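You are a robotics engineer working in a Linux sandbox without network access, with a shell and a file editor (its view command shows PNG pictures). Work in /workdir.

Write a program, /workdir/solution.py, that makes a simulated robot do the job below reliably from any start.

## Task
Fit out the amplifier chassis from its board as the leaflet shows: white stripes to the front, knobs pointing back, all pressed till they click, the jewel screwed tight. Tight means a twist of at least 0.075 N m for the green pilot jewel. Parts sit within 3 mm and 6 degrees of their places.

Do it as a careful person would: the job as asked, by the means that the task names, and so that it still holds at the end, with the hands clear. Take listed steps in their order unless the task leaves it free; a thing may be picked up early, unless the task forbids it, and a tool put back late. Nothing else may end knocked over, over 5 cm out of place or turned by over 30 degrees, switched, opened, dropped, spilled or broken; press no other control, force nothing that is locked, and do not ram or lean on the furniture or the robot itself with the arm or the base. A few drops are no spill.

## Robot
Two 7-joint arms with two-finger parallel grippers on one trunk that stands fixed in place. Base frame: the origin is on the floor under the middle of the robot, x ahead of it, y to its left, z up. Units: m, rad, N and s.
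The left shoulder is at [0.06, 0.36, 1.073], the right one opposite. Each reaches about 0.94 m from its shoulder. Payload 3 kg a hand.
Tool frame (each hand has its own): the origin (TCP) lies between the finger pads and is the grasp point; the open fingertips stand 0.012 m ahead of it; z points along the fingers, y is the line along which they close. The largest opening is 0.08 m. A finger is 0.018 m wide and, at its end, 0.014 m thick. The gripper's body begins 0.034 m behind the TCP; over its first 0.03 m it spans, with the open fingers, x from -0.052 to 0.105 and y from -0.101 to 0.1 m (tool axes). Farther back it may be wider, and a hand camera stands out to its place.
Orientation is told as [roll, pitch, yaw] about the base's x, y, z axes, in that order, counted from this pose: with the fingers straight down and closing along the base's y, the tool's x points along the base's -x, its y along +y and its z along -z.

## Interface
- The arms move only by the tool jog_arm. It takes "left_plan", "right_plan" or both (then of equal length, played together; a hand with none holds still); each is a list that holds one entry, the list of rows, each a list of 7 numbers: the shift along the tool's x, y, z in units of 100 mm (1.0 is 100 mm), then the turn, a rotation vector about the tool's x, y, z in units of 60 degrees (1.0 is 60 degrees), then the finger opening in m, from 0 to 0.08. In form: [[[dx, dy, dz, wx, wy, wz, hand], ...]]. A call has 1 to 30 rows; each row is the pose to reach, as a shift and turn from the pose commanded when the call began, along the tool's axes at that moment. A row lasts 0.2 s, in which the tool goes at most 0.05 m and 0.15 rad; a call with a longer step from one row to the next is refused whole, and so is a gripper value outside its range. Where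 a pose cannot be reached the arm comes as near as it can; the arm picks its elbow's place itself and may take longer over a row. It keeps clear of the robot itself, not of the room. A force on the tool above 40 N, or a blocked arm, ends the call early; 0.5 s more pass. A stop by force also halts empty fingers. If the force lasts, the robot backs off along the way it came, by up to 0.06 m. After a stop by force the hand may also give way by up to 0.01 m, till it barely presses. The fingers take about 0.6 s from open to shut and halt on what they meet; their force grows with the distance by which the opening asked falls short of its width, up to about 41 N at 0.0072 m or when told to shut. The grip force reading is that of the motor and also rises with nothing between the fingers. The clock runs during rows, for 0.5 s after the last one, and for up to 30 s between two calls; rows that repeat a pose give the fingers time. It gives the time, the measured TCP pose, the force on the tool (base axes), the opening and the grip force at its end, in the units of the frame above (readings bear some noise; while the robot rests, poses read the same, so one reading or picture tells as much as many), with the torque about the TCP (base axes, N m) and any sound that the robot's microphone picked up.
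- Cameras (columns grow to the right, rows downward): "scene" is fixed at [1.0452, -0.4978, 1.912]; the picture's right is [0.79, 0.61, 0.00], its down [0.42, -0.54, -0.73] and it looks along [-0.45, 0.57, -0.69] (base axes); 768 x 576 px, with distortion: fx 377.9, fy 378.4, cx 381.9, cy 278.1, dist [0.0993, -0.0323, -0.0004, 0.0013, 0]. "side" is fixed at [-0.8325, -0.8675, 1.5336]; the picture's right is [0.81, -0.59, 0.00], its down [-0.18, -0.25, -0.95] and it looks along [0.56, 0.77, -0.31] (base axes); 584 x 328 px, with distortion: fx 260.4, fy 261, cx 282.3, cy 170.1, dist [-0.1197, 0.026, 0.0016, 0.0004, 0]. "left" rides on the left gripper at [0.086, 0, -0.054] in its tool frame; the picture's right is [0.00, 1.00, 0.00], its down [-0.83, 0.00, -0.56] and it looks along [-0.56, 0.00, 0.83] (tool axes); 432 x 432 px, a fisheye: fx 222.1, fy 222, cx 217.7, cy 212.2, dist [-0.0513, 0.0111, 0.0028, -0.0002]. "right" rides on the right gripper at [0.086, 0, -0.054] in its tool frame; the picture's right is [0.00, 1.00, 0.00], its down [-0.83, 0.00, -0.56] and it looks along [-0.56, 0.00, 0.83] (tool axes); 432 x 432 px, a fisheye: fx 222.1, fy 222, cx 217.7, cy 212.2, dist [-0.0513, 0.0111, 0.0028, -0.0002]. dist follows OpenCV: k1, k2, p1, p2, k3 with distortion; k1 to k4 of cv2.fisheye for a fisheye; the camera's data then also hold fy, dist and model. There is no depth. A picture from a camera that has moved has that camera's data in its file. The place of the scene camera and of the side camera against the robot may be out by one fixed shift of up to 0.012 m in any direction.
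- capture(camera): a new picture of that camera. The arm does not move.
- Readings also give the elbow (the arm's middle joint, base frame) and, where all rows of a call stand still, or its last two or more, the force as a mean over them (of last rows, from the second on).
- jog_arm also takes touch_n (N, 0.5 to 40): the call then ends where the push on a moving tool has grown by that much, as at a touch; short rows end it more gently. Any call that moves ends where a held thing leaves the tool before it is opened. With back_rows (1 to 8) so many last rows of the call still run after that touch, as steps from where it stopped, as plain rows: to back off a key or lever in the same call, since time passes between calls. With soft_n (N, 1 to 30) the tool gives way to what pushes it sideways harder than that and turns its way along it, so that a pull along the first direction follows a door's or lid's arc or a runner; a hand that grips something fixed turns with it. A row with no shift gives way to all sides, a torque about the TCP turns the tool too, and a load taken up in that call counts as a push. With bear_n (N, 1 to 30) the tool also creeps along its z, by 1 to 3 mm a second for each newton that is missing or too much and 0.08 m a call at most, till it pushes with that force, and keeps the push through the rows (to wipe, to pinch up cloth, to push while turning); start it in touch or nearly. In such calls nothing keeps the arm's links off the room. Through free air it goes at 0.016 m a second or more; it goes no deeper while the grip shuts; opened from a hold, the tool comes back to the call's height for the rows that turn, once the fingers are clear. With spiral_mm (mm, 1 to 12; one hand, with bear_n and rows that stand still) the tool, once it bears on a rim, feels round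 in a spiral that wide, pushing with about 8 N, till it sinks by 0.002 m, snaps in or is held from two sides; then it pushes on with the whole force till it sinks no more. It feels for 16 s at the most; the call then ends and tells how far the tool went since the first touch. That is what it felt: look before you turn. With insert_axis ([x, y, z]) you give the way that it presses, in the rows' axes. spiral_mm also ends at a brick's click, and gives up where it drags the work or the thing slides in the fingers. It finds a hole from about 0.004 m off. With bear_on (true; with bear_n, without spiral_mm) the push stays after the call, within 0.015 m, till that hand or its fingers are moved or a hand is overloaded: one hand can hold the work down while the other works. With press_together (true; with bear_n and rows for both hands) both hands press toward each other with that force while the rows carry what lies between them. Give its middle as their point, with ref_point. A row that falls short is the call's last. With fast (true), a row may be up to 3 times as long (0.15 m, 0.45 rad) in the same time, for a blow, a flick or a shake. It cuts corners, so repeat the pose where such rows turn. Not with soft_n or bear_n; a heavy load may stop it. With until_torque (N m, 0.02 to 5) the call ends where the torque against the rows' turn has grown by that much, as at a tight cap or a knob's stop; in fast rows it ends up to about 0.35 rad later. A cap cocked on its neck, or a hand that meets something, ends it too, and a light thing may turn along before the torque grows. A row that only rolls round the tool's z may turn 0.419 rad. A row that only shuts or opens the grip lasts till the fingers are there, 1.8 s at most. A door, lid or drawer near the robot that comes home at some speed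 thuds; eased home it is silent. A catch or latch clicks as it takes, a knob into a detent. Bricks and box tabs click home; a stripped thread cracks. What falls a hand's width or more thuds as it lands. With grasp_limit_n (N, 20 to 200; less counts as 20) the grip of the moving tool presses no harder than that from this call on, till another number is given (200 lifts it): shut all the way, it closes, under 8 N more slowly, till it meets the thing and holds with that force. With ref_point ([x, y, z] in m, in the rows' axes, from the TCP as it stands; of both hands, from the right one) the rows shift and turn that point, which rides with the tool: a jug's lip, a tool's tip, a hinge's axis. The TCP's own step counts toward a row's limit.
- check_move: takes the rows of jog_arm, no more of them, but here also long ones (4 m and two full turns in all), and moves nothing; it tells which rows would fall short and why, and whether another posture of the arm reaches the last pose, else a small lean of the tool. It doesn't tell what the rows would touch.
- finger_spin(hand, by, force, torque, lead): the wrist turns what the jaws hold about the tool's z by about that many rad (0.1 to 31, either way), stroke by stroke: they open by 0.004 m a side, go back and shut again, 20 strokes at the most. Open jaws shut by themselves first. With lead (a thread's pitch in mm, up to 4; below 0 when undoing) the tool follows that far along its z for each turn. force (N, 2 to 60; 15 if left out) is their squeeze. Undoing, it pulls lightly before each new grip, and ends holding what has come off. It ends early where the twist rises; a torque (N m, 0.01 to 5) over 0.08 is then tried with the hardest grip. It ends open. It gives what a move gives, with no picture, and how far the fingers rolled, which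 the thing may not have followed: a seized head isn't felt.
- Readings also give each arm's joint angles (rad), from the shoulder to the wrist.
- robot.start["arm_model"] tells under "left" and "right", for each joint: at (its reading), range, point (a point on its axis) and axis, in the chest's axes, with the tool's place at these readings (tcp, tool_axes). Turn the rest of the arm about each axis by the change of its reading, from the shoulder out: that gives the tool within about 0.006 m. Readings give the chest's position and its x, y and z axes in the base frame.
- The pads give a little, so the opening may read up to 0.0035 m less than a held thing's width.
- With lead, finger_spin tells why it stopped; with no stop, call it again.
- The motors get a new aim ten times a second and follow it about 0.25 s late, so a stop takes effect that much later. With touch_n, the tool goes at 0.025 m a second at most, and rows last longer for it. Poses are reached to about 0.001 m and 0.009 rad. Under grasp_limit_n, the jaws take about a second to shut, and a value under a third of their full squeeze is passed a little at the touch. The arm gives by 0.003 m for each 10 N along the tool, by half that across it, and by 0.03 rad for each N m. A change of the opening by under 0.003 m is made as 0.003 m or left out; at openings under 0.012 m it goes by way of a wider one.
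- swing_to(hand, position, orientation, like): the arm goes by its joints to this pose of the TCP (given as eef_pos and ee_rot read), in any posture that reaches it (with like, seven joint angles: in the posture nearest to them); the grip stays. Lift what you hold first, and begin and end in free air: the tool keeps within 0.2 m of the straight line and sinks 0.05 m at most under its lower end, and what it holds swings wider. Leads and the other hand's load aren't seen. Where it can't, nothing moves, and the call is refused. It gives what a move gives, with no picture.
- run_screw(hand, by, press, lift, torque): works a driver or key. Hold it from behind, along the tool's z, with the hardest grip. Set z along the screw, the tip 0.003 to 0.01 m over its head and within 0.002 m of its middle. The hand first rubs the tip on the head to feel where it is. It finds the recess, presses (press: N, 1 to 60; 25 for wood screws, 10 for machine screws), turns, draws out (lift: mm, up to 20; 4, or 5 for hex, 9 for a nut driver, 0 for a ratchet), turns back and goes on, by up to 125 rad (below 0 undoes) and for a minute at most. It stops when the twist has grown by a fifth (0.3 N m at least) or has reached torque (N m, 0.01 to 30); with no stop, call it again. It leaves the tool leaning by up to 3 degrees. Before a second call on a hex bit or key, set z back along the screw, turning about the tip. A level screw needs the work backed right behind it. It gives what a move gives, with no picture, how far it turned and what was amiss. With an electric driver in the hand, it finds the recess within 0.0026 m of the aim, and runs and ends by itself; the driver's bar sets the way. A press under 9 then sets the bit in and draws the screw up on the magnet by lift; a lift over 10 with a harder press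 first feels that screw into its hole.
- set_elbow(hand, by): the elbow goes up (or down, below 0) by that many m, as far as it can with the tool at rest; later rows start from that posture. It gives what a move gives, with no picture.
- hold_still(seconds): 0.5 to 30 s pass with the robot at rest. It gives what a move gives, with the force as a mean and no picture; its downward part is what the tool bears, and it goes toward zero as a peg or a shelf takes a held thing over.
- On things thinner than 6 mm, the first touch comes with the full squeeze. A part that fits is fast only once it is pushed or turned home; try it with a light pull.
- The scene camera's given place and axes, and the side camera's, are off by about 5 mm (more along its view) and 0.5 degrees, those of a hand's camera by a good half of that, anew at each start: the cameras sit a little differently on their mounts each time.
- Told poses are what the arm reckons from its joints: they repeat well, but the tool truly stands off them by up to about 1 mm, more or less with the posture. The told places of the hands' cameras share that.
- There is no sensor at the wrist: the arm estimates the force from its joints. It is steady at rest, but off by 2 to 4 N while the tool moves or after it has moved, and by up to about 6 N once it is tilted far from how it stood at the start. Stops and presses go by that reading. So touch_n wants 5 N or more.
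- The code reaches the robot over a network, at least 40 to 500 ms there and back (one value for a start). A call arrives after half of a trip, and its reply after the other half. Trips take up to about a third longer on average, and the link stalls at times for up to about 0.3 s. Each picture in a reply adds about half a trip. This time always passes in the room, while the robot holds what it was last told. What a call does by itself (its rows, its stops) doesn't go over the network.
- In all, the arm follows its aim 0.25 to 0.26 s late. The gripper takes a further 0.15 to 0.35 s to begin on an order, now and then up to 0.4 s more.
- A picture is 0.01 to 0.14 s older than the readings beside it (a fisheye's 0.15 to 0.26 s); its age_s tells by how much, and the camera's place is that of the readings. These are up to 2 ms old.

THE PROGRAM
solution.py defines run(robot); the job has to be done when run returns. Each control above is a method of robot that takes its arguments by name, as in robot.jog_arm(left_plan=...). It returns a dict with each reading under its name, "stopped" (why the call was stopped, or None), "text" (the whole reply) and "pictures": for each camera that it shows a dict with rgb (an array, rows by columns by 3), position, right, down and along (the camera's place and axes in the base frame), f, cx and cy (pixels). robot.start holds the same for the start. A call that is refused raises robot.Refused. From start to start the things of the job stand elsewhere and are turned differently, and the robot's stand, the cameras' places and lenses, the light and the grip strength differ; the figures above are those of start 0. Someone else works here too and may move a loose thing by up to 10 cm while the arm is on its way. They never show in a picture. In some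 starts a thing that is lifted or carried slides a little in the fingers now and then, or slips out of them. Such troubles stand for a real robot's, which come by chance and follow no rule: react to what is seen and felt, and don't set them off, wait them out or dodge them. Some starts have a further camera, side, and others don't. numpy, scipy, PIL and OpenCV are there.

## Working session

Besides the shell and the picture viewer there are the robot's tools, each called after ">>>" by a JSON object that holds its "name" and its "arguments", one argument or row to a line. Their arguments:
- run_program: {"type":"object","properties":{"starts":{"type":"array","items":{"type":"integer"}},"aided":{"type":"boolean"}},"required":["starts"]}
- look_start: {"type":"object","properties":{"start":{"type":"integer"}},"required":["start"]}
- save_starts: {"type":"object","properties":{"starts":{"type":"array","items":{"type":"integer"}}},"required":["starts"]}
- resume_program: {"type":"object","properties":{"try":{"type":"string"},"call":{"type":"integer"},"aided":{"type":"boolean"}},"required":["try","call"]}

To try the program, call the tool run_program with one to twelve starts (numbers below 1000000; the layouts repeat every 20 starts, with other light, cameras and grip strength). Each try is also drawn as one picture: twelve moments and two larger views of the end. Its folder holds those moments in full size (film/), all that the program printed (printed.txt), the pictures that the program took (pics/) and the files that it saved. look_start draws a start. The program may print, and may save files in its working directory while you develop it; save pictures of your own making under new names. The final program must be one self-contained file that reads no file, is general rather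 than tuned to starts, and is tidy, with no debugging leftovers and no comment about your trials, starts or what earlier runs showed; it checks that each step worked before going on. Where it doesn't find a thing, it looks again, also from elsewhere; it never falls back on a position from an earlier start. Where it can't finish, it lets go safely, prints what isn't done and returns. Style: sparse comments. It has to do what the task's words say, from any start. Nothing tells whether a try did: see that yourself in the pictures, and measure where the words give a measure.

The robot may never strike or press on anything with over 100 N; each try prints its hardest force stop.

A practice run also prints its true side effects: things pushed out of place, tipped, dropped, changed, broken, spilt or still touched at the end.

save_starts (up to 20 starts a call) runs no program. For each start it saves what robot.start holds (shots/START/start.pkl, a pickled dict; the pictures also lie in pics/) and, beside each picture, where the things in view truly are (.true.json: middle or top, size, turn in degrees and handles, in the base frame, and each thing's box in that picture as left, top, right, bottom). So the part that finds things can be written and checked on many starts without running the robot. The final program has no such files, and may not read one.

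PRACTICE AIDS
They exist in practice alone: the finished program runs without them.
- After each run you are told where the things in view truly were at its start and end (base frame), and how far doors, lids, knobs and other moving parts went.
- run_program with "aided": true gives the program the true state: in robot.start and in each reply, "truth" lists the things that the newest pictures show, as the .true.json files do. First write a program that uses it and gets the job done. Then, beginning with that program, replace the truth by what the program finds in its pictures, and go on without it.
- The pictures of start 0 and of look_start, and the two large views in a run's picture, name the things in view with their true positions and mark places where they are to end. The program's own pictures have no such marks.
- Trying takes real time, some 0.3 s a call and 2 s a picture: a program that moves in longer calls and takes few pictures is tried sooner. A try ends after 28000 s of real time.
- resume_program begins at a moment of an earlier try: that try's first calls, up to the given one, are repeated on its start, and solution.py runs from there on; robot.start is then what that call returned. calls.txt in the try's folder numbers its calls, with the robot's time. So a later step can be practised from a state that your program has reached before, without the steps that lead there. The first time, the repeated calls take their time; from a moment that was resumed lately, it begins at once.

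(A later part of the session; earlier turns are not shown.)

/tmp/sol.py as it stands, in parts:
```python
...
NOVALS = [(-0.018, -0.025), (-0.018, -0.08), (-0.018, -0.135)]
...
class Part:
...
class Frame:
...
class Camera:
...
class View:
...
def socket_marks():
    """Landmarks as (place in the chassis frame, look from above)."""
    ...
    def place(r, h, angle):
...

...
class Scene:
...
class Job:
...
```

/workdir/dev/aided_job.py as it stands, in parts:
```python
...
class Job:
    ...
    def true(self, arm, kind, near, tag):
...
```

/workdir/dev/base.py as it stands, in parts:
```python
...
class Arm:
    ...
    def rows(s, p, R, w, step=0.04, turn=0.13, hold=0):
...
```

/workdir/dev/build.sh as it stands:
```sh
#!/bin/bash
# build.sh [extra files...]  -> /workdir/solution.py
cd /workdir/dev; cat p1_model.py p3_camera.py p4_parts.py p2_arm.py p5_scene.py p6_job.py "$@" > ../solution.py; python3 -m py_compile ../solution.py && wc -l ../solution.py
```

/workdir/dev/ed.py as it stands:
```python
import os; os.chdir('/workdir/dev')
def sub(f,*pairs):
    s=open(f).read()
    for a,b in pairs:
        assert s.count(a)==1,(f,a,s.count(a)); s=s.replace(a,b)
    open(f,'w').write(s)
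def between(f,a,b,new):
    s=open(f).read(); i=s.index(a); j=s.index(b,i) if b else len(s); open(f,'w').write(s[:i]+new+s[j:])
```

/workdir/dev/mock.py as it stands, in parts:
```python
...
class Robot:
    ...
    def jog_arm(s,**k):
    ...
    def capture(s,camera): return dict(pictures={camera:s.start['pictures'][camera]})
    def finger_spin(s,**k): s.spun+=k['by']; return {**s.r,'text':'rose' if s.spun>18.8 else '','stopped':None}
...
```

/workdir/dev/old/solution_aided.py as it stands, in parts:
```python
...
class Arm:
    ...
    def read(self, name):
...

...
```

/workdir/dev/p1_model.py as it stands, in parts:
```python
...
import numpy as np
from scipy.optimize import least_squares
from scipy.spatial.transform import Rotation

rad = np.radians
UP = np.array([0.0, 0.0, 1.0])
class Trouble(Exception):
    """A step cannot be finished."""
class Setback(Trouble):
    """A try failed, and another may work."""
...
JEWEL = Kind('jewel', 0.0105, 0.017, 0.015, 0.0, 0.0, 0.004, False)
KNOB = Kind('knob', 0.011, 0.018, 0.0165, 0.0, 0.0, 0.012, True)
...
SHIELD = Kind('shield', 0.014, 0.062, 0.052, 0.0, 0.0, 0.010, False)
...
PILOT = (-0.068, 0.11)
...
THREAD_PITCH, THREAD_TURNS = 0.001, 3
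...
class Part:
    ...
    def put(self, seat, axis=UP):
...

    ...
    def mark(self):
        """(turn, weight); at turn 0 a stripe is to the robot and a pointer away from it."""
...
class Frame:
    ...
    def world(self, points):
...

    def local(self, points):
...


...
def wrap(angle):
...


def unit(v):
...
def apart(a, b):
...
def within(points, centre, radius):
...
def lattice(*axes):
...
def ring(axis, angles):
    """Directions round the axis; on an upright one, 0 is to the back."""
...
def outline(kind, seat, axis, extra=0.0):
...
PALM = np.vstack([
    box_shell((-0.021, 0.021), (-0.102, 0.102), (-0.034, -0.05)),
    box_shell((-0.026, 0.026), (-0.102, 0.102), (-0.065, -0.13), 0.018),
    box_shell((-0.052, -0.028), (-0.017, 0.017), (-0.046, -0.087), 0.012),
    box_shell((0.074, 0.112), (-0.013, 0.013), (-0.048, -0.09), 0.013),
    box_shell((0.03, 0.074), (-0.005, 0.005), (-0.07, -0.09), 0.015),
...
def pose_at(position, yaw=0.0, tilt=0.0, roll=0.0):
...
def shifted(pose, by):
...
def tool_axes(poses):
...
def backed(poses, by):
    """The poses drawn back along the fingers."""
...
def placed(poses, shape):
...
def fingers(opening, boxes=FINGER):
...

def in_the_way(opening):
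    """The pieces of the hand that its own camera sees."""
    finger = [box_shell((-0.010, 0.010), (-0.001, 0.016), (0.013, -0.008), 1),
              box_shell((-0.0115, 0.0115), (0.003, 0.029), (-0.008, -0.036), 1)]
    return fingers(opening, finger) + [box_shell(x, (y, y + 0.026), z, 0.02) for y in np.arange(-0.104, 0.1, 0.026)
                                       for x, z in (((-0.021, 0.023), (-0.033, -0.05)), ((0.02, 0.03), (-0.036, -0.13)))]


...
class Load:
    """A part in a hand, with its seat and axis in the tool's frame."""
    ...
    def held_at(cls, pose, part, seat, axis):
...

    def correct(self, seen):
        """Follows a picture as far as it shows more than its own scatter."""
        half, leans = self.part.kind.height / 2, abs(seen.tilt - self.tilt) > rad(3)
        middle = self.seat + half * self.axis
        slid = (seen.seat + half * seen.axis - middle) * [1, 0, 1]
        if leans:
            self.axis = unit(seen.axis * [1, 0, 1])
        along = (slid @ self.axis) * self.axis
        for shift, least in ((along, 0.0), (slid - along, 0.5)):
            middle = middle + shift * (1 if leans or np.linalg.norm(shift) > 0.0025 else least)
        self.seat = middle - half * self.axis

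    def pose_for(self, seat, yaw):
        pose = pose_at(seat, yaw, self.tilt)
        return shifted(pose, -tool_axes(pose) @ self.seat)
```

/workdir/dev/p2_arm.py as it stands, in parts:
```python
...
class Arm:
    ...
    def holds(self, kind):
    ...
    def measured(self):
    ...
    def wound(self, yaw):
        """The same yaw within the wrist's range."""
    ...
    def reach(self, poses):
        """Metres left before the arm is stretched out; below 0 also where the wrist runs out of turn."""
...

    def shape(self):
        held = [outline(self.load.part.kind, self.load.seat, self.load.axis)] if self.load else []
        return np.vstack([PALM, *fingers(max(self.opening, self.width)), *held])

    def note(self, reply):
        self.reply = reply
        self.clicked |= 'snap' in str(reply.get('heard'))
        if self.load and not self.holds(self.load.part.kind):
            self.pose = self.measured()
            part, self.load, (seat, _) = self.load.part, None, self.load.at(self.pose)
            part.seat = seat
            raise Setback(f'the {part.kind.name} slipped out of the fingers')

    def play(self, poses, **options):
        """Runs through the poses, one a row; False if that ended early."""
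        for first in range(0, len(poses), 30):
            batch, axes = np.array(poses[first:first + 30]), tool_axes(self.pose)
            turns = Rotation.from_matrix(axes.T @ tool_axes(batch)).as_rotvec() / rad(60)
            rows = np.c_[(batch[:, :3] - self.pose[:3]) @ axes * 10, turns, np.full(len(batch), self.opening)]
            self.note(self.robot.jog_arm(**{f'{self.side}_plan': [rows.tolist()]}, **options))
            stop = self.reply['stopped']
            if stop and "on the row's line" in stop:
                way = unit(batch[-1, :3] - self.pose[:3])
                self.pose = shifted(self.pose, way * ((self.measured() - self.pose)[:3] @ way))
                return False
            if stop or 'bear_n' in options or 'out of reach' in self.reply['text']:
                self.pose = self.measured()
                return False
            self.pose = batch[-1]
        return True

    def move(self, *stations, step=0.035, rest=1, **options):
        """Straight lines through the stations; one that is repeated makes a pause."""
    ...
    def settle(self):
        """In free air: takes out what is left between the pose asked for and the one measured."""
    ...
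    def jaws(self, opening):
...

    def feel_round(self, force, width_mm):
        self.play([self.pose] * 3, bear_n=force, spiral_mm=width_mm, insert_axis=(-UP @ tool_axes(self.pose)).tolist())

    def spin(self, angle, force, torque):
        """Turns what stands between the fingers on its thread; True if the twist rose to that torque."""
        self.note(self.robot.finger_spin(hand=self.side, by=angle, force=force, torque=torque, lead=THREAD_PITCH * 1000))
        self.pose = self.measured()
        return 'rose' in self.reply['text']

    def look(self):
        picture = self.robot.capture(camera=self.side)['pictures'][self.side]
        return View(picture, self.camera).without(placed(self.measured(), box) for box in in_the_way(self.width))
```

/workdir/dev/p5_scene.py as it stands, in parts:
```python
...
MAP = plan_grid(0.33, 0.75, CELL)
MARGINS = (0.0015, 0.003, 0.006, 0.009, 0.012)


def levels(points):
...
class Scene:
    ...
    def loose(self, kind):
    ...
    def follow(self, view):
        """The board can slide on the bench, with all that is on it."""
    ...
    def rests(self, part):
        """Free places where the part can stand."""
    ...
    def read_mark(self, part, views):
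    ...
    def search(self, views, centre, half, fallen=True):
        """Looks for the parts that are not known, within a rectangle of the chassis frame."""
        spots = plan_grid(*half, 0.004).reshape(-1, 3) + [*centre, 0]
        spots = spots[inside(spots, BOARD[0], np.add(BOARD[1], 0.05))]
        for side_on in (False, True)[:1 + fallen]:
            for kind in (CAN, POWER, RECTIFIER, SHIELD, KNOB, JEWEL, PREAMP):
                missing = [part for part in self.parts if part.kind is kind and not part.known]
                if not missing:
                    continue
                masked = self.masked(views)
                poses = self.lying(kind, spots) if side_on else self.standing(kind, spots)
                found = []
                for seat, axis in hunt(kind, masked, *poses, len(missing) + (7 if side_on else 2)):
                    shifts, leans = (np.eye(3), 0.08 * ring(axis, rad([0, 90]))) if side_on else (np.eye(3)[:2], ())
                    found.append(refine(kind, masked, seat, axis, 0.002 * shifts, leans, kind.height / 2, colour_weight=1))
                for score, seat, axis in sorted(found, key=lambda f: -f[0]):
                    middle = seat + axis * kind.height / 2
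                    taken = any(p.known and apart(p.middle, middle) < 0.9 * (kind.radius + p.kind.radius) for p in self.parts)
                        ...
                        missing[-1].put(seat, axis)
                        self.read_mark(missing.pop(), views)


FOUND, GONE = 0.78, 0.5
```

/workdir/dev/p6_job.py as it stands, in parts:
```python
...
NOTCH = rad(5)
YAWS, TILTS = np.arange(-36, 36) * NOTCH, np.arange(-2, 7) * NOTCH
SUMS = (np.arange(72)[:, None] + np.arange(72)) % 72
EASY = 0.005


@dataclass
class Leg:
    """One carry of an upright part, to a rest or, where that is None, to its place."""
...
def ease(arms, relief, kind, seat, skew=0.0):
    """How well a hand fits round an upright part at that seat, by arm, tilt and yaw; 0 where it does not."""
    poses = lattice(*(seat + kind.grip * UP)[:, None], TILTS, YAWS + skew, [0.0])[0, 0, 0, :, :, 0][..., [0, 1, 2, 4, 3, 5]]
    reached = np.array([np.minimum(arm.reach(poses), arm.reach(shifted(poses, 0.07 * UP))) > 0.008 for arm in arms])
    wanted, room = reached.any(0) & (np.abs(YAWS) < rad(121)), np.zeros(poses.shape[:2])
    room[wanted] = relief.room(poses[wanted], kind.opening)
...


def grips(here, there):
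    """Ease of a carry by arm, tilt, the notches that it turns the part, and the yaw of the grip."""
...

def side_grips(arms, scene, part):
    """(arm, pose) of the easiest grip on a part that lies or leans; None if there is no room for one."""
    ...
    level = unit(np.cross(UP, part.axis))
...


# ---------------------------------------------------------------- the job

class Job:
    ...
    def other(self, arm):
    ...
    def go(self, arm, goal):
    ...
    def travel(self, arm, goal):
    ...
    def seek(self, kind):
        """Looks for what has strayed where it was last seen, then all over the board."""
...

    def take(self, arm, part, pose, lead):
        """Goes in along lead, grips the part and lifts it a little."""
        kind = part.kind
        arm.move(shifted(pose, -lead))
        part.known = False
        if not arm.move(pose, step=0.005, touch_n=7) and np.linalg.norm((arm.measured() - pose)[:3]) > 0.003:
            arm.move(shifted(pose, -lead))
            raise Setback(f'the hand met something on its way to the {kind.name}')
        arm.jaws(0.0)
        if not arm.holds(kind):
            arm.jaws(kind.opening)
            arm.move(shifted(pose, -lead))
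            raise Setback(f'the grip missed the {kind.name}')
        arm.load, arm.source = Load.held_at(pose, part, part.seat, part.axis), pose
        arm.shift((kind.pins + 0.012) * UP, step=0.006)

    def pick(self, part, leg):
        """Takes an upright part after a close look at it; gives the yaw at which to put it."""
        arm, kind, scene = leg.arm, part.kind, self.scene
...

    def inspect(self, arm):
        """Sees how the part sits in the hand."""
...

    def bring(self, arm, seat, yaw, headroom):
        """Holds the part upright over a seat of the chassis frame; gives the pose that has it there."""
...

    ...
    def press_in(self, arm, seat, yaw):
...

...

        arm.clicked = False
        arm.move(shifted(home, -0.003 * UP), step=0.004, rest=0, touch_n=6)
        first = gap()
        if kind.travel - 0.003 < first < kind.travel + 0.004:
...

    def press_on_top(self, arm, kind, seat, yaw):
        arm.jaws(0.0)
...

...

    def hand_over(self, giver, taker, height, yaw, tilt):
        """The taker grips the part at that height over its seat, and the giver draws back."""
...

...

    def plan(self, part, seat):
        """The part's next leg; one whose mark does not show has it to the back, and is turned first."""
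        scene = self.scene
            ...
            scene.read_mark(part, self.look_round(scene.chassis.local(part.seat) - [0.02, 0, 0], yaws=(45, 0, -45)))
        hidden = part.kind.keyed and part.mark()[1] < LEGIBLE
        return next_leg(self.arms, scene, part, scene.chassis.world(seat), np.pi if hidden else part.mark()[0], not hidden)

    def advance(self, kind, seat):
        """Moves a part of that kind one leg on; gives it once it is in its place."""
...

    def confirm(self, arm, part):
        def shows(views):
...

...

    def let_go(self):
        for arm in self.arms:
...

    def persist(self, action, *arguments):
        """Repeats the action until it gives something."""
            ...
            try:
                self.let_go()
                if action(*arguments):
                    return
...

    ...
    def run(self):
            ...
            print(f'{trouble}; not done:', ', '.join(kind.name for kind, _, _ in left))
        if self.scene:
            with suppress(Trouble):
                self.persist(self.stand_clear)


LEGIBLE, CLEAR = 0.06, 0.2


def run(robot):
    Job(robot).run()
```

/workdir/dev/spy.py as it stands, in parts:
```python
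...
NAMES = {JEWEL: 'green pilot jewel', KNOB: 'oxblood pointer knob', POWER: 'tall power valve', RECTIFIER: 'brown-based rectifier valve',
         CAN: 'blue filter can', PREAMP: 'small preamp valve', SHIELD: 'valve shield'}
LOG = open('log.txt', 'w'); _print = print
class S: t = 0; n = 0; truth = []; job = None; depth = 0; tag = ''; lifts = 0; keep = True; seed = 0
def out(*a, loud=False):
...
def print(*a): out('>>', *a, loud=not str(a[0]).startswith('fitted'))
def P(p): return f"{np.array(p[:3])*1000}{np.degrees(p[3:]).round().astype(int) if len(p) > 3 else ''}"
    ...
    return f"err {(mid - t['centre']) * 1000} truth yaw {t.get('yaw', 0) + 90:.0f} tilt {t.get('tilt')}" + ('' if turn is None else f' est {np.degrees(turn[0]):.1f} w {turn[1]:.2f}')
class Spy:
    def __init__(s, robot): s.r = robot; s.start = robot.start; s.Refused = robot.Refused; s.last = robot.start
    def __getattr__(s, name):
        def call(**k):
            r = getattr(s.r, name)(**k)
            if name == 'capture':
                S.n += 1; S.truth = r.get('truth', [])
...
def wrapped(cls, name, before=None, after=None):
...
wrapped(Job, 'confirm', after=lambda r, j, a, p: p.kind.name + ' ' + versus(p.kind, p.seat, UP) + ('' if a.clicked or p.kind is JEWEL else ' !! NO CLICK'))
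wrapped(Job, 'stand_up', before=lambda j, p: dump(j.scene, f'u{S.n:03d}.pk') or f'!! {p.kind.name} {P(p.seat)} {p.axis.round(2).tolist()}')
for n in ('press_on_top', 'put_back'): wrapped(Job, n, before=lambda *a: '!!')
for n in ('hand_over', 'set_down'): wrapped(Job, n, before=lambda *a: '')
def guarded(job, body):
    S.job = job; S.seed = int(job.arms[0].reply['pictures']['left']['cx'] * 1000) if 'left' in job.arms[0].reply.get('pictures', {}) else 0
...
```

```bash
cd /workdir/dev; cp -r . /tmp/dev_backup_1500; cat > /tmp/e.py <<'E'
import sys; sys.path.insert(0,'/workdir/dev')
from ed import *
sub('p1_model.py',
("from scipy.optimize import least_squares\n","from scipy.optimize import least_squares\nfrom scipy.spatial import KDTree\n"))
between('p1_model.py','    def correct(self, seen):',None,'''    def correct(self, seen):
        """Follows a picture as far as it shows more than its own scatter."""
        kind = self.part.kind
        half, leans = kind.height / 2, not kind.squat and abs(wrap(seen.tilt - self.tilt)) > rad(3)
        middle = self.seat + half * self.axis
        slid = (seen.seat + half * seen.axis - middle) * [1, 0, 1]
        if leans:
            self.axis = unit(seen.axis * [1, 0, 1])
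        along = (slid @ self.axis) * self.axis
        for shift, least in ((along, 0.004), (slid - along, 0.005 if kind.squat else 0.0025)):
            middle = middle + shift * (leans or np.linalg.norm(shift) > least)
        self.seat = middle - half * self.axis

    def pose_for(self, seat, yaw, lean=0.0):
        """The hand's pose that has the part stand on that seat, or on its edge there if it is to lean."""
        kind, pose = self.part.kind, pose_at(seat, yaw, self.tilt - lean)
        middle = kind.height / 2 * abs(np.cos(lean)) + kind.radius * abs(np.sin(lean))
        return shifted(pose, middle * UP - tool_axes(pose) @ (self.seat + kind.height / 2 * self.axis))
''')
sub('p2_arm.py',
("""    def note(self, reply):
        self.reply = reply
        self.clicked |= 'snap' in str(reply.get('heard'))
""","""    def ask(self, control, **arguments):
        try:
            return getattr(self.robot, control)(**arguments)
        except self.robot.Refused as refusal:
            raise Setback(f'{control} was refused: {refusal}') from None

    def command(self, control, **arguments):
        self.reply = self.ask(control, **arguments)
        self.clicked |= 'snap' in str(self.reply.get('heard'))
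"""),
("self.note(self.robot.jog_arm(**{f'{self.side}_plan': [rows.tolist()]}, **options))","self.command('jog_arm', **{f'{self.side}_plan': [rows.tolist()]}, **options)"),
("self.note(self.robot.finger_spin(hand=self.side, by=angle, force=force, torque=torque, lead=THREAD_PITCH * 1000))","self.command('finger_spin', hand=self.side, by=angle, force=force, torque=torque, lead=THREAD_PITCH * 1000)"),
("self.robot.capture(camera=self.side)['pictures']","self.ask('capture', camera=self.side)['pictures']"),
("""    def shape(self):
        held = [outline(self.load.part.kind, self.load.seat, self.load.axis)] if self.load else []
        return np.vstack([PALM, *fingers(max(self.opening, self.width)), *held])
""","""    def reaches(self, poses):
        return np.minimum(self.reach(poses), self.reach(shifted(poses, 0.07 * UP))) > 0.008

    def shape(self):
        held = [outline(self.load.part.kind, self.load.seat, self.load.axis)] if self.load else []
        return np.vstack([hand(max(self.opening, self.width)), *held])
"""),
("""    def feel_round(""","""    def lower(self, goal):
        \"\"\"Down till something is met; a stop far short of the goal may be a mere graze.\"\"\"
        for force in (6, 9):
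            if self.move(goal, step=0.004, rest=0, touch_n=force) or self.pose[2] < goal[2] + 0.02:
                break

    def feel_round("""))
sub('p1_model.py',("def in_the_way(opening):","def hand(opening):\n    return np.vstack([PALM, *fingers(opening)])\n\n\ndef in_the_way(opening):"))
sub('p5_scene.py',("MARGINS = (0.0015, 0.003, 0.006, 0.009, 0.012)\n","MARGINS = (0.0015, 0.003, 0.006, 0.009, 0.012)\nFOUND, GONE = 0.78, 0.5        # likeness over which a part counts as found, and under which as gone\n"),
("\n\nFOUND, GONE = 0.78, 0.5\n\0" if 0 else "                        self.read_mark(missing.pop(), views)\n\n\nFOUND, GONE = 0.78, 0.5\n","                        self.read_mark(missing.pop(), views)\n"))
sub('p6_job.py',("LEGIBLE, CLEAR = 0.06, 0.2\n\n\n",""),
("EASY = 0.005\n","EASY = 0.005\nLEGIBLE, CLEAR = 0.06, 0.2        # weights of a mark's readings\n"),
("    reached = np.array([np.minimum(arm.reach(poses), arm.reach(shifted(poses, 0.07 * UP))) > 0.008 for arm in arms])\n","    reached = np.array([arm.reaches(poses) for arm in arms])\n"))
between('p6_job.py','def side_grips(','# ---------------------------------------------------------------- the job','''def fallen_grips(arm, part, near_rest):
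    """Poses that close the hand across a part that lies or leans, and how good a hold each is for righting it."""
    kind, across = part.kind, ring(part.axis, YAWS)
    across = across[np.abs(across[:, 2]) < 0.4]
    heights = [kind.height / 2] if kind.squat else np.arange(kind.grip, 0.003, -0.004)
    k, tilt, height, back = lattice(np.arange(len(across)), rad(np.arange(-40, 31, 10)), heights,
                                    np.arange(0, 0.0105 if kind.radius > 0.012 else 0.0065, 0.003)).reshape(-1, 4).T
    x, y, z = across[k.astype(int)].T
    poses = backed(np.c_[part.seat + np.outer(height, part.axis), arm.wound(np.arctan2(-x, y)), tilt, np.arcsin(z)], back[:, None])
    upright = np.arctan2(*-(part.axis @ tool_axes(poses))[:, ::2].T)
    if kind.squat:
        fit, flaw = near_rest, 0.01 * np.abs(upright - upright.clip(rad(-45), rad(20)))
    else:
        askew = np.abs(np.abs(upright) - np.pi / 2)
        high = near_rest & (height > 0.027 + 0.012 * askew)
        low = (height < kind.grip - 0.024 - 0.012 * askew) & (upright > 0) & (not near_rest)
        from_top = near_rest & (height == kind.grip) & (np.abs(upright - rad(10)) < rad(21))
        fit = from_top | ((high | low) & (askew < rad(25)))
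        flaw = np.where(from_top, 0, 0.003 + 0.006 * askew + 0.08 * np.abs(height - kind.height / 2))
    fit = fit & arm.reaches(poses)
    return poses[fit], (0.04 - flaw - 0.5 * back - 0.005 * np.abs(z) - 0.0005 * np.abs(poses[:, 3]))[fit]


def second_grip(giver, heights, tilts):
    """A pose in which the other hand can grip the upright part that the giver holds; None if the hands would touch."""
    seat, axis = giver.load.at(giver.pose)
    poses = np.array([pose_at(seat + height * axis, giver.sign * np.pi / 2, tilt) for height in heights for tilt in tilts])
    gaps = KDTree(placed(giver.pose, hand(giver.width))).query(placed(poses, hand(giver.width)))[0].min(1)
    return poses[np.minimum(gaps, 0.009).argmax()] if gaps.max() > 0.005 else None


''')
between('p6_job.py','    def take(self','    def pick(self','''    def take(self, arm, part, pose, lead):
        """Goes in along lead, grips the part and lifts it a little."""
        kind = part.kind
        arm.move(shifted(pose, -lead))
        part.known = False
        if not arm.move(pose, step=0.005, touch_n=7) and np.linalg.norm((arm.measured() - pose)[:3]) > 0.003:
            arm.move(shifted(pose, -lead))
            raise Setback(f'the hand met something on its way to the {kind.name}')
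        arm.jaws(0.0)
        if not arm.holds(kind):
            arm.jaws(kind.opening)
            arm.move(shifted(pose, -lead))
            raise Setback(f'the grip missed the {kind.name}')
        arm.load = Load.held_at(pose, part, part.seat, part.axis)
        arm.source = pose if part.upright else None
        arm.shift((kind.pins + 0.012) * UP, step=0.006)

''')
between('p6_job.py','    def bring(self','    def press_on_top(','''    def bring(self, arm, seat, yaw, headroom, lean=0.0):
        """Holds the part over a seat of the chassis frame; gives the pose that has it there."""
        self.travel(arm, arm.load.pose_for(self.scene.chassis.world(seat) + headroom * UP, yaw, lean))
        self.scene.follow(self.inspect(arm))
        home = arm.load.pose_for(self.scene.chassis.world(seat), yaw, lean)
        arm.move(shifted(home, max(headroom, arm.pose[2] - home[2]) * UP), step=0.01)
        arm.settle()
        return home

    def release(self, arm, kind):
        arm.load = None
        arm.jaws(kind.opening)
        arm.shift((kind.height - kind.grip + 0.03) * UP)
        arm.settle()

    def set_down(self, arm, seat, yaw, mark=(0.0, 0.0), lean=0.0):
        part = arm.load.part
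        seat = self.scene.chassis.local(seat)
        home = self.bring(arm, seat, yaw, part.kind.pins + 0.01, lean)
        arm.lower(shifted(home, -0.012 * UP))
        if part.kind.cup and arm.measured()[2] > home[2] + 0.004:
            arm.feel_round(8, 4)
            if arm.measured()[2] > home[2] + 0.006:
                raise Setback(f'the {part.kind.name} did not enter the cup')
        part.put(self.scene.chassis.world(seat) + (arm.measured() - home)[:3] * [1, 1, 0])
        part.readings, part.known = [mark], not lean
        self.release(arm, part.kind)

    def put_back(self, arm):
        load, source, arm.source = arm.load, arm.source, None
        self.set_down(arm, load.part.seat, source[3])

    def press_in(self, arm, seat, yaw):
        kind = arm.load.part.kind
        home = self.bring(arm, seat, yaw, kind.travel + 0.006 + (0.045 if kind is SHIELD else 0))

        def gap():
            return arm.measured()[2] - home[2]

        arm.clicked = False
        arm.lower(shifted(home, -0.003 * UP))
        first = gap()
        if kind.travel - 0.003 < first < kind.travel + 0.004:
            arm.shift(-0.02 * UP, step=0.0015, rest=0, touch_n=14)
        if not arm.clicked and gap() > kind.travel - 0.0035 and (gap() > first - 0.0015 or gap() > kind.travel - 0.001):
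            arm.feel_round(30 if first < kind.travel + 0.004 else 8, 4)
        if not arm.clicked and gap() > kind.travel - 0.0025 + 0.0015 * (kind is not SHIELD):
            raise Setback(f'the {kind.name} did not enter its place')
        for force in (30, 40):
            if not arm.clicked:
                arm.shift(-0.04 * UP, step=0.0015, rest=0, touch_n=force)
        self.release(arm, kind)
        if not arm.clicked:
            self.press_on_top(arm, kind, self.scene.chassis.world(seat), yaw)

''')
sub('p6_job.py',("        arm.move(shifted(home, -0.003 * UP), step=0.004, rest=0, touch_n=6)\n        if arm.measured()[2] > home[2] + 0.001:","        arm.lower(shifted(home, -0.003 * UP))\n        if arm.measured()[2] > home[2] + 0.001:"))
between('p6_job.py','    def hand_over(','    def plan(','''    # ---- parts that have fallen

    def near_rest(self, arm, part):
        relief = self.scene.relief(part)
        return any(ease([arm], relief, part.kind, rest).any() for rest in self.scene.rests(part))

    def pick_fallen(self, part):
        kind, relief = part.kind, self.scene.relief(part)
        options = [(arm, *fallen_grips(arm, part, self.near_rest(arm, part))) for arm in self.arms]
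        best = []
        for arm, poses, worth in options:
            room = np.minimum(*(relief.room(backed(poses, by), kind.opening) for by in (0, 0.025)))
            best += [(worth[k] + min(room[k], 0.009), arm, poses[k]) for k in np.flatnonzero(room)]
        if not best:
            return self.make_room(part, np.vstack([poses for _, poses, _ in options]))
        _, arm, pose = max(best, key=lambda option: option[0])
        arm.opening = kind.opening
        self.travel(arm, backed(pose, 0.05))
        self.take(arm, part, pose, 0.035 * tool_axes(pose)[:, 2])

    def make_room(self, fallen, poses):
        """Moves the standing part aside that is most in the way of those grips."""
        scene = self.scene
        standing = [part for part in scene.parts if part.known and part.upright and not part.fitted]
        poses = poses[scene.relief(fallen, *standing).room(poses, fallen.kind.opening) > 0]

        def clashes(part, seat):
            there = [(seat if other is part else other.seat, other.kind) for other in standing]
            points = placed(poses, hand(fallen.kind.opening)[::3])
            return sum((within(points, at, kind.radius + 0.004) & (points[..., 2] < at[2] + kind.height + 0.004)).sum(1)
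                       for at, kind in there).min()

        moves = [(clashes(part, rest), part, rest) for part in standing if len(poses) and apart(part.seat, fallen.middle) < 0.16
                 for rest in scene.rests(part)]
        for count, part, rest in sorted(moves, key=lambda move: move[0]):
            relief = scene.relief(part)
            table = grips(*(ease(self.arms, relief, part.kind, seat) for seat in (part.seat, rest)))
            table = table * (np.abs(wrap(part.mark()[0] + np.arange(72) * NOTCH)) < 1.2)[:, None] if part.kind.keyed else table
            if table.any() and count < clashes(None, None):
                side, tilt, swing, yaw = np.unravel_index(table.argmax(), table.shape)
                return self.carry(part, Leg(self.arms[side], TILTS[tilt], YAWS[yaw], YAWS[SUMS[swing, yaw]],
                                            part.mark()[0] + swing * NOTCH, rest))
        raise Trouble(f'there is no room to take the fallen {fallen.kind.name}')

    def hand_over(self, giver):
        """The other hand takes the part from above or, while this hand is in the way of that, by its foot."""
        taker, part = self.other(giver), giver.load.part
        kind, aside = part.kind, np.array([0, -0.17 * giver.sign, 0.03])
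        meeting = self.scene.chassis.at((-0.06, 0), 0.2)
        for _ in range(2):
            self.travel(giver, giver.load.pose_for(meeting, -giver.sign * np.pi / 2 * np.sign(giver.load.tilt)))
            self.inspect(giver)
        pose = second_grip(giver, [kind.grip], rad([15, 25])) if self.near_rest(taker, part) else None
        if pose is None:
            pose = second_grip(giver, np.arange(kind.grip - 0.027, 0.001, -0.002), [np.pi / 2])
        if pose is None:
            raise Trouble(f'the {kind.name} cannot be handed over')
        before = backed(pose, 0.06)
        taker.opening = kind.opening + 0.008
        self.go(taker, shifted(before, aside))
        if not (taker.move(before) and taker.move(pose, step=0.005, touch_n=8)):
            taker.move(before, shifted(before, aside))
            raise Setback('the hands could not meet')
        taker.settle()
        taker.jaws(0.0)
        if taker.holds(kind):
            taker.load, giver.load = Load.held_at(pose, part, *giver.load.at(giver.pose)), None
            taker.source = None
        free = taker if giver.load else giver
        free.jaws(kind.opening + 0.008)
        free.move(backed(free.pose, 0.05), backed(free.pose, 0.05) + [0, 0.15 * free.sign, 0.03, 0, 0, 0])
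        if giver.load:
            raise Setback('the second hand missed the part')

    def stow(self, arm):
        """Stands the part on a rest. A squat one may be let go leaning, and tips over from there."""
        load, scene = arm.load, self.scene
        leans = {load.tilt - np.clip(load.tilt, rad(low), rad(30)) for low in (-50, -40, -30)} if load.part.kind.squat else [0.0]
        options = list(product(scene.rests(load.part), YAWS[np.abs(YAWS) < rad(121)], leans))
        poses = np.array([load.pose_for(*option) for option in options]).reshape(-1, 6)
        room = scene.relief().room(poses, load.part.kind.opening) * arm.reaches(poses)
        if not room.any():
            raise Trouble(f'there is no room to put the {load.part.kind.name} down')
        worth = room + [0.03 - 0.001 * abs(yaw) - 0.02 * abs(lean) - 0.01 * apart(rest, arm.pose[:3]) for rest, yaw, lean in options]
        rest, yaw, lean = options[np.where(room > 0, worth, -1).argmax()]
        self.set_down(arm, rest, yaw, lean=lean)

    # ---- the order of things

''')
between('p6_job.py','    def advance(','    def confirm(','''    def carry(self, part, leg):
        self.set_down(leg.arm, leg.rest, self.pick(part, leg), (leg.turn, min(part.mark()[1], CLEAR) / 2))

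    def fit(self, part, leg, seat):
        (self.screw_on if part.kind is JEWEL else self.press_in)(leg.arm, seat, self.pick(part, leg))
        part.put(self.scene.chassis.world(seat) - (part.kind is JEWEL) * THREAD_TURNS * THREAD_PITCH * UP)
        part.fitted = True
        self.confirm(leg.arm, part)
        return True

    def advance(self, kind, seat):
        """Moves a part of that kind one leg on; True once it is in its place."""
        self.seek(kind)
        parts, relays = self.scene.loose(kind), []
        for part in parts:
            leg = part.upright and self.plan(part, seat)
            if leg and leg.rest is None:
                return self.fit(part, leg, seat)
            relays += [(part, leg)] * bool(leg)
        fallen = [part for part in parts if not part.upright]
        if not (relays or fallen):
            raise Trouble(f'there is no way to move the {kind.name}' if parts else f'no {kind.name} was found')
        return self.carry(*relays[0]) if relays else self.pick_fallen(fallen[0])

''')
between('p6_job.py','    def let_go(','    def persist(','''    def empty_hands(self):
        while arm := next((arm for arm in self.arms if arm.load), None):
            if arm.source is not None:
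                self.put_back(arm)
            elif arm.load.part.kind.squat or abs(arm.load.tilt) < rad(45):
                self.stow(arm)
            else:
                self.hand_over(arm)

    def let_go(self):
        """Lays whatever is still held on the front of the deck."""
        for arm in self.arms:
            if arm.load:
                above = pose_at(self.scene.chassis.at((PILOT[0] + 0.012, 0.03), 0.11), -arm.sign * np.pi / 2)
                self.travel(arm, above)
                arm.lower(shifted(above, -0.1 * UP))
                self.release(arm, arm.load.part.kind)

''')
sub('p6_job.py',("""                self.let_go()
                if action(""","""                self.empty_hands()
                if action("""),
("""        if self.scene:
            with suppress(Trouble):
""","""        if self.scene:
            with suppress(Trouble):
                self.let_go()
            with suppress(Trouble):
"""),
("""    hidden = part.kind.keyed and part.mark()[1] < LEGIBLE
""","""    hidden = part.kind.keyed and part.mark()[1] < LEGIBLE
        if hidden and part.kind is KNOB:
            return part.put(part.seat + KNOB.height * UP, -UP)
"""),
('''"""The part's next leg; one whose mark does not show has it to the back, and is turned first."""''','''"""The part's next leg. A stripe that does not show is to the back; a knob without a pointer is upside down."""'''))
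sub('spy.py',("wrapped(Job, 'stand_up', before=lambda j, p:","wrapped(Job, 'pick_fallen', before=lambda j, p:"),
("for n in ('hand_over', 'set_down'):","for n in ('hand_over', 'set_down', 'stow', 'make_room'):"))
E
python3 /tmp/e.py; ./build.sh spy.py; cd /workdir; time python3 dev/mock.py "(5,(0.86,0.27,0.925),(0,1,0))" | tail; grep -A40 pick_fallen /tmp/mock/log.txt | grep -v look_round | cut -c1-180 | head -50
```

```text
1615 ../solution.py
  78.8 >>    snap knob 0.0 1.0
  97.2 >>    snap knob 0.0 1.0
 110.2 >> the power valve slipped out of the fingers; trying again
 115.0 pick_fallen !! power valve [860. 270. 925.] [0.0, 1.0, 0.0]
 115.0 >> there is no room to take the fallen power valve; not done: power valve, power valve, rectifier, filter can, preamp valve, preamp valve, prea
 117.4 >> 587 rows 2 clicked
 115.0 pick_fallen !! power valve [860. 270. 925.] [0.0, 1.0, 0.0]
 115.0   make_room 
 115.0 >> there is no room to take the fallen power valve; not done: power valve, power valve, rectifier, filter can, preamp valve, preamp valve, preamp valve, shield, shield, shie
 117.4 . l {} [ 550.  300. 1123.] [0.0, 0.0, 0.0] 0.08  
 117.4 >> 587 rows 2 clicked
real	0m8.374s
user	0m8.096s
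sys	0m0.383s
```

```bash
cd /workdir; python3 - <<'E'
from PIL import Image
import json,glob
ims=[Image.open(f'shots/{n}/pics/000_scene.png').convert('RGB') if glob.glob(f'shots/{n}/pics/000_scene.png') else Image.open(glob.glob(f'shots/{n}/pics/*scene*.png')[0]).convert('RGB') for n in (3,6,8,17)]
M=Image.new('RGB',(1400,1000))
for k,i in enumerate(ims): M.paste(i.crop((230,130,650,430)).resize((700,500),Image.BICUBIC),((k%2)*700,(k//2)*500))
M.save('/tmp/m.png')
for n in (3,6,8,17):
    seen={}
    for f in glob.glob(f'shots/{n}/pics/*.true.json'):
        d=json.load(open(f)); d=d if isinstance(d,list) else d.get('things',d)
        for t in d:
            c=t.get('centre') or t.get('middle') or t.get('top')
            if c and (c[0]>0.88 or abs(c[1]-0.05)>0.37): seen[(t['name'],tuple(c))]=t.get('size')
    print(n,[(k[0][:22],k[1],v) for k,v in seen.items()])
E
```

```text
3 [('flux cleaner spray tri', (0.955, -0.389, 1.06), None)]
6 [('flux cleaner spray tri', (0.955, -0.39, 1.06), None)]
8 [('flux cleaner spray tri', (0.955, -0.389, 1.06), None)]
17 [('flux cleaner spray tri', (0.955, -0.389, 1.06), None)]
```

View /tmp/m.png

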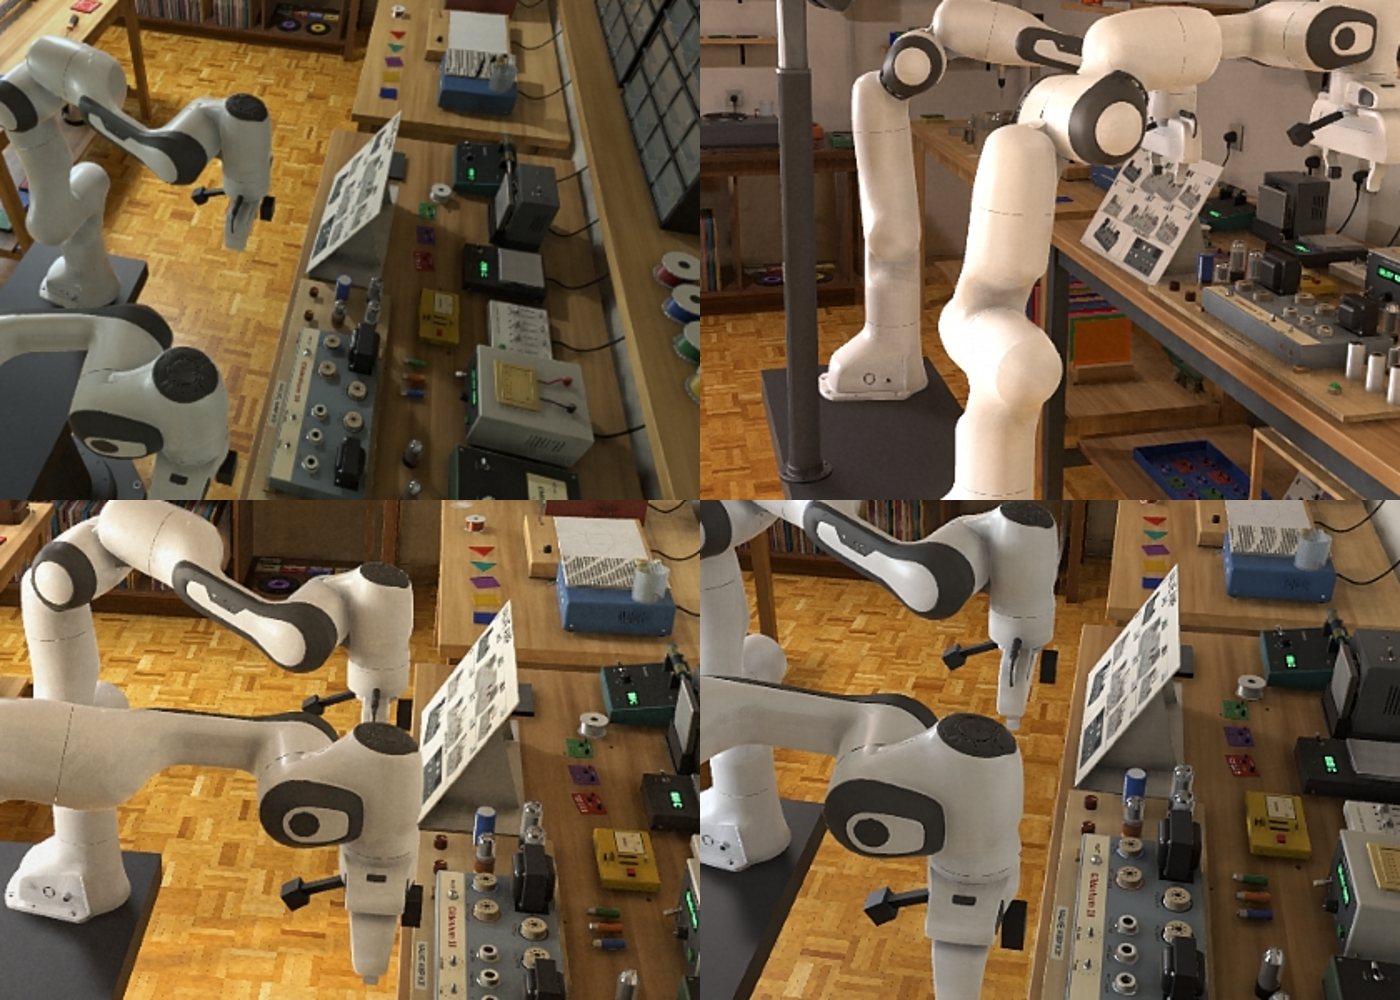

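```bash
cd /workdir/dev; cat > /tmp/e.py <<'E'
import sys; sys.path.insert(0,'/workdir/dev')
from ed import *
sub('spy.py',("""            r = getattr(s.r, name)(**k)
            if name == 'capture':""","""            r = inject(s.r, k) if name == 'jog_arm' and S.drop else getattr(s.r, name)(**k)
            if name == 'capture':"""),
("keep = True; seed = 0","keep = True; seed = 0; drop = None; chance = staticmethod(lambda kind: None)"),
("class Spy:","""def inject(robot, k):
    side, left, opening = S.drop; rows = k.get(side + '_plan', [None])[0]
    if rows is None or rows[0][6] > 0 or 'touch_n' in k or 'bear_n' in k:
        if rows is not None and S.tag != 'take': S.drop = None
        return robot.jog_arm(**k)
    rows = np.array(rows); path = np.cumsum(np.linalg.norm(np.diff(rows[:, :3], axis=0, prepend=0), axis=1)) / 10
    if path[-1] < left: S.drop = side, left - path[-1], opening; return robot.jog_arm(**k)
    i = int(np.argmax(path >= left)); rows = rows[np.minimum(np.arange(min(i + 2, 30)), min(i + 1, len(rows) - 1))]; rows[i:, 6] = opening; S.drop = None
    r = robot.jog_arm(**{side + '_plan': [rows.tolist()]}); out('DROP at', P(r[side + '_eef_pos']), r.get('heard'))
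    r = robot.jog_arm(**{side + '_plan': [[[0.0] * 7]]}); r['stopped'] = 'the held thing left the tool'; return r
class Spy:"""),
("def guarded(job, body):","""_take = Job.take
def take(job, arm, part, pose, lead):
    _take(job, arm, part, pose, lead); S.lifts += 1; length = S.chance(part.kind)
    S.drop = length and (arm.side, length, 2 * part.kind.radius + 0.006)
Job.take = take
def loose_truth(job):
    return [(t['name'].split()[-2][:5] + t['name'].split()[-1][:3], [round(1000 * c) for c in t['centre']], t['tilt'], round(t['yaw'])) for t in S.truth if t['name'] in NAMES.values() and t['tilt'] > 4]
wrapped(Job, 'seek', after=lambda r, j, k: loose_truth(j) and f'FALLEN {loose_truth(j)}')
def restored(job, blob):
    o, y, leaf, cups, marks, parts, cams = pickle.loads(blob); s = job.scene = Scene(Frame(o, y)); s.leaflet = leaf and Frame(*leaf); s.cups = cups; s.marks = socket_marks() + marks
    s.parts = [Part({k.name: k for k in NAMES}[n], *rest) for n, *rest in parts]
    for a, c in zip(job.arms, cams): a.camera = Camera(*c)
def guarded(job, body):"""))
E
python3 /tmp/e.py
python3 - <<'E'
import base64
blob=base64.b64encode(open('/workdir/runs/019_start12/end.pk','rb').read()).decode()
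open('/workdir/dev/exp.py','w').write(f'''
import base64
BLOB = base64.b64decode("{blob}")
'''+'''
def run(robot):
    job = Job(Spy(robot)); restored(job, BLOB)
    def body():
        arm = job.arms[1]; arm.opening = 0.0
        part = min((p for p in job.scene.parts if p.kind is SHIELD), key=lambda p: p.seat[1]); part.known = part.fitted = False
        arm.load = Load(part, np.array([0, 0, 0.052]), np.array([0, 0, -1.0]))
        pose = arm.load.pose_for(np.array([0.77, -0.24, 0.8975]), rad(20), rad(42))
        job.travel(arm, pose); part.seat = np.array([0.75, -0.24, 0.9]); job.release(arm, SHIELD)
        job.persist(job.advance, SHIELD, np.array([*NOVALS[2], 0.002])); job.persist(job.stand_clear)
    guarded(job, body)
''')
E
./build.sh spy.py exp.py
```

```text
1651 ../solution.py
```

>>> {"name": "resume_program", "arguments": {
  "try": "019_start12",
  "call": 353,
  "aided": true
}}

```text
start 12: the program ran to its end; ended at 810 s after 1 calls; force stops 0; side effects: va shield2 is still touched; picture: runs/021_start12/film.png
truly, at the start (base frame, m): blue filter can middle [0.75, 0.365, 0.934], turned -65.0 degrees; brown-based rectifier valve middle [0.75, 0.29, 0.937], turned -120.0 degrees; tall power valve middle [0.825, 0.29, 0.947], turned -75.0 degrees; tall power valve middle [0.825, 0.365, 0.947], turned -110.0 degrees; small preamp valve middle [0.825, -0.172, 0.924], turned -90.0 degrees; small preamp valve middle [0.825, -0.227, 0.924], turned -90.0 degrees; small preamp valve middle [0.825, -0.282, 0.924], turned -90.0 degrees; valve shield middle [0.75, -0.172, 0.926], turned -90.0 degrees; valve shield middle [0.75, -0.227, 0.926], turned -90.0 degrees; valve shield middle [0.75, -0.282, 0.926], turned -90.0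 degrees; oxblood pointer knob middle [0.68, 0.29, 0.904], turned -50.0 degrees; oxblood pointer knob middle [0.68, 0.365, 0.904], turned -115.0 degrees; green pilot jewel middle [0.68, -0.225, 0.903], turned -90.0 degrees; amplifier chassis middle [0.763, 0.05, 0.954], turned -90.0 degrees; amplifier kit board middle [0.755, 0.05, 0.894], turned -90.0 degrees
truly, at the end (base frame, m): blue filter can middle [0.747, 0.195, 0.982], turned -91.0 degrees; brown-based rectifier valve middle [0.747, 0.125, 0.985], turned -90.0 degrees; tall power valve middle [0.816, 0.09, 0.995], turned -88.0 degrees; tall power valve middle [0.816, 0.02, 0.995], turned -89.0 degrees; small preamp valve middle [0.748, -0.029, 0.975], turned -31.0 degrees; small preamp valve middle [0.747, -0.085, 0.975], turned -91.0 degrees; valve shield middle [0.747, 0.025, 0.976], turned -102.0 degrees; valve shield middle [0.747, -0.03, 0.976], turned -11.0 degrees; valve shield middle [0.751, -0.126, 1.047], turned -63.0 degrees; oxblood pointer knob middle [0.697, 0.0, 0.954], turned -93.0 degrees; oxblood pointer knob middle [0.697, -0.06, 0.954], turned -90.0 degrees; green pilot jewel middle [0.697, 0.16, 0.955], turned -136.0 degrees; amplifier chassis middle [0.763, 0.05, 0.954], turned -90.0 degrees; amplifier valve middle [0.94, -0.08, 0.921], turned -180.0 degrees; amplifier kit board middle [0.755, 0.05, 0.894], turned -90.0 degrees; pedal enclosure middle [0.925, -0.24, 0.895], turned -180.0 degrees
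 809.6 . r {} [ 755.  -124.  1068.3] [-1.1, -0.5, -0.9] 0.0285 right hand out of reach, approached as far as the arm can: row 4 (row 4: th !!
Traceback (most recent call last):
  File "solution.py", line 1633, in guarded
    try: body()
         ~~~~^^
  File "solution.py", line 1649, in body
    job.travel(arm, pose); part.seat = np.array([0.75, -0.24, 0.9]); job.release(arm, SHIELD)
    ~~~~~~~~~~^^^^^^^^^^^
  File "solution.py", line 1132, in travel
    self.go(arm, goal)
    ~~~~~~~^^^^^^^^^^^
  File "solution.py", line 1122, in go
    raise Setback(f'the {arm.side} arm was stopped on its way')
<run_path>.Setback: the right arm was stopped on its way
```

```bash
cd /workdir/dev; sed -i 's/np.array(\[0.77, -0.24, 0.8975\]), rad(20), rad(42)/np.array([0.72, -0.23, 0.8975]), rad(-80), rad(42)/; s/\[0.75, -0.24, 0.9\]/[0.72, -0.26, 0.9]/' exp.py; ./build.sh spy.py exp.py
```

```text
1651 ../solution.py
```

>>> {"name": "resume_program", "arguments": {
  "try": "019_start12",
  "call": 353,
  "aided": true
}}

```text
start 12: the program ran to its end; ended at 883 s after 37 calls; force stops 0; side effects: va shield2 on the floor; picture: runs/022_start12/film.png
truly, at the start (base frame, m): blue filter can middle [0.75, 0.365, 0.934], turned -65.0 degrees; brown-based rectifier valve middle [0.75, 0.29, 0.937], turned -120.0 degrees; tall power valve middle [0.825, 0.29, 0.947], turned -75.0 degrees; tall power valve middle [0.825, 0.365, 0.947], turned -110.0 degrees; small preamp valve middle [0.825, -0.172, 0.924], turned -90.0 degrees; small preamp valve middle [0.825, -0.227, 0.924], turned -90.0 degrees; small preamp valve middle [0.825, -0.282, 0.924], turned -90.0 degrees; valve shield middle [0.75, -0.172, 0.926], turned -90.0 degrees; valve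 shield middle [0.75, -0.227, 0.926], turned -90.0 degrees; valve shield middle [0.75, -0.282, 0.926], turned -90.0 degrees; oxblood pointer knob middle [0.68, 0.29, 0.904], turned -50.0 degrees; oxblood pointer knob middle [0.68, 0.365, 0.904], turned -115.0 degrees; green pilot jewel middle [0.68, -0.225, 0.903], turned -90.0 degrees; amplifier chassis middle [0.763, 0.05, 0.954], turned -90.0 degrees; amplifier kit board middle [0.755, 0.05, 0.894], turned -90.0 degrees
truly, at the end (base frame, m): blue filter can middle [0.747, 0.195, 0.982], turned -91.0 degrees; brown-based rectifier valve middle [0.747, 0.125, 0.985], turned -90.0 degrees; tall power valve middle [0.816, 0.09, 0.995], turned -88.0 degrees; tall power valve middle [0.816, 0.02, 0.995], turned -89.0 degrees; small preamp valve middle [0.747, -0.085, 0.975], turned -91.0 degrees; valve shield middle [0.747, 0.025, 0.976], turned -102.0 degrees; valve shield middle [0.747, -0.03, 0.976], turned -11.0 degrees; valve shield middle [0.421, -0.249, 0.014], turned -146.0 degrees; oxblood pointer knob middle [0.697, 0.0, 0.954], turned -93.0 degrees; oxblood pointer knob middle [0.697, -0.06, 0.954], turned -90.0 degrees; green pilot jewel middle [0.697, 0.16, 0.955], turned -136.0 degrees; amplifier leaflet middle [0.752, 0.653, 1.013], turned -87.0 degrees; soldered boost circuit board middle [0.945, 0.56, 0.886], turned -80.0 degrees; cell tester middle [0.985, 0.37, 0.898], turned -90.0 degrees; rechargeable cell middle [0.935, 0.23, 0.887], turned 180.0 degrees; delay circuit board middle [0.945, 0.66, 0.886], turned -85.0 degrees
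truly, parts that move: flux cleaner spray trigger turns from 0 (shut) to 20 (open) degrees: -0 at the start, -0 to -0 on the way, -0 at the end; power supply voltage selector turns from 0 (shut) to 270 (open) degrees: 0 at the start, 0 to 0 on the way, 0 at the end; tester bay spring contact slides from 0 (shut) to 5 (open) mm: -0 at the start, -0 to -0 on the way, -0 at the end; cell tester test button slides from 0 (shut) to 4 (open) mm: -0 at the start, -0 to -0 on the way, -0 at the end
 817.9 . r {} [ 722.5 -244.   986.1] [1.5, 1.2, -1.5] 0.0413 heard: thud, thud !!
 850.9 pick_fallen !! shield [719.7 445.4 990.1] [0.38, -0.11, 0.92]
 869.5 >> the grip missed the shield; trying again
 882.3 pick_fallen !! shield [ 734.8  454.7 1004.1] [0.39, 0.03, 0.92]
        ~~~~~~~~~~~~~~~~^^^^^^^^^^^
  File "solution.py", line 1587, in g
    try: r = f(*a, **k)
             ~^^^^^^^^^
  File "solution.py", line 1362, in pick_fallen
    return self.make_room(part, np.vstack([poses for _, poses, _ in options]))
           ~~~~~~~~~~~~~~^^^^^^^^^^^^^^^^^^^^^^^^^^^^^^^^^^^^^^^^^^^^^^^^^^^^^
  File "solution.py", line 1587, in g
    try: r = f(*a, **k)
             ~^^^^^^^^^
  File "solution.py", line 1390, in make_room
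    raise Trouble(f'there is no room to take the fallen {fallen.kind.name}')
<run_path>.Trouble: there is no room to take the fallen shield
```

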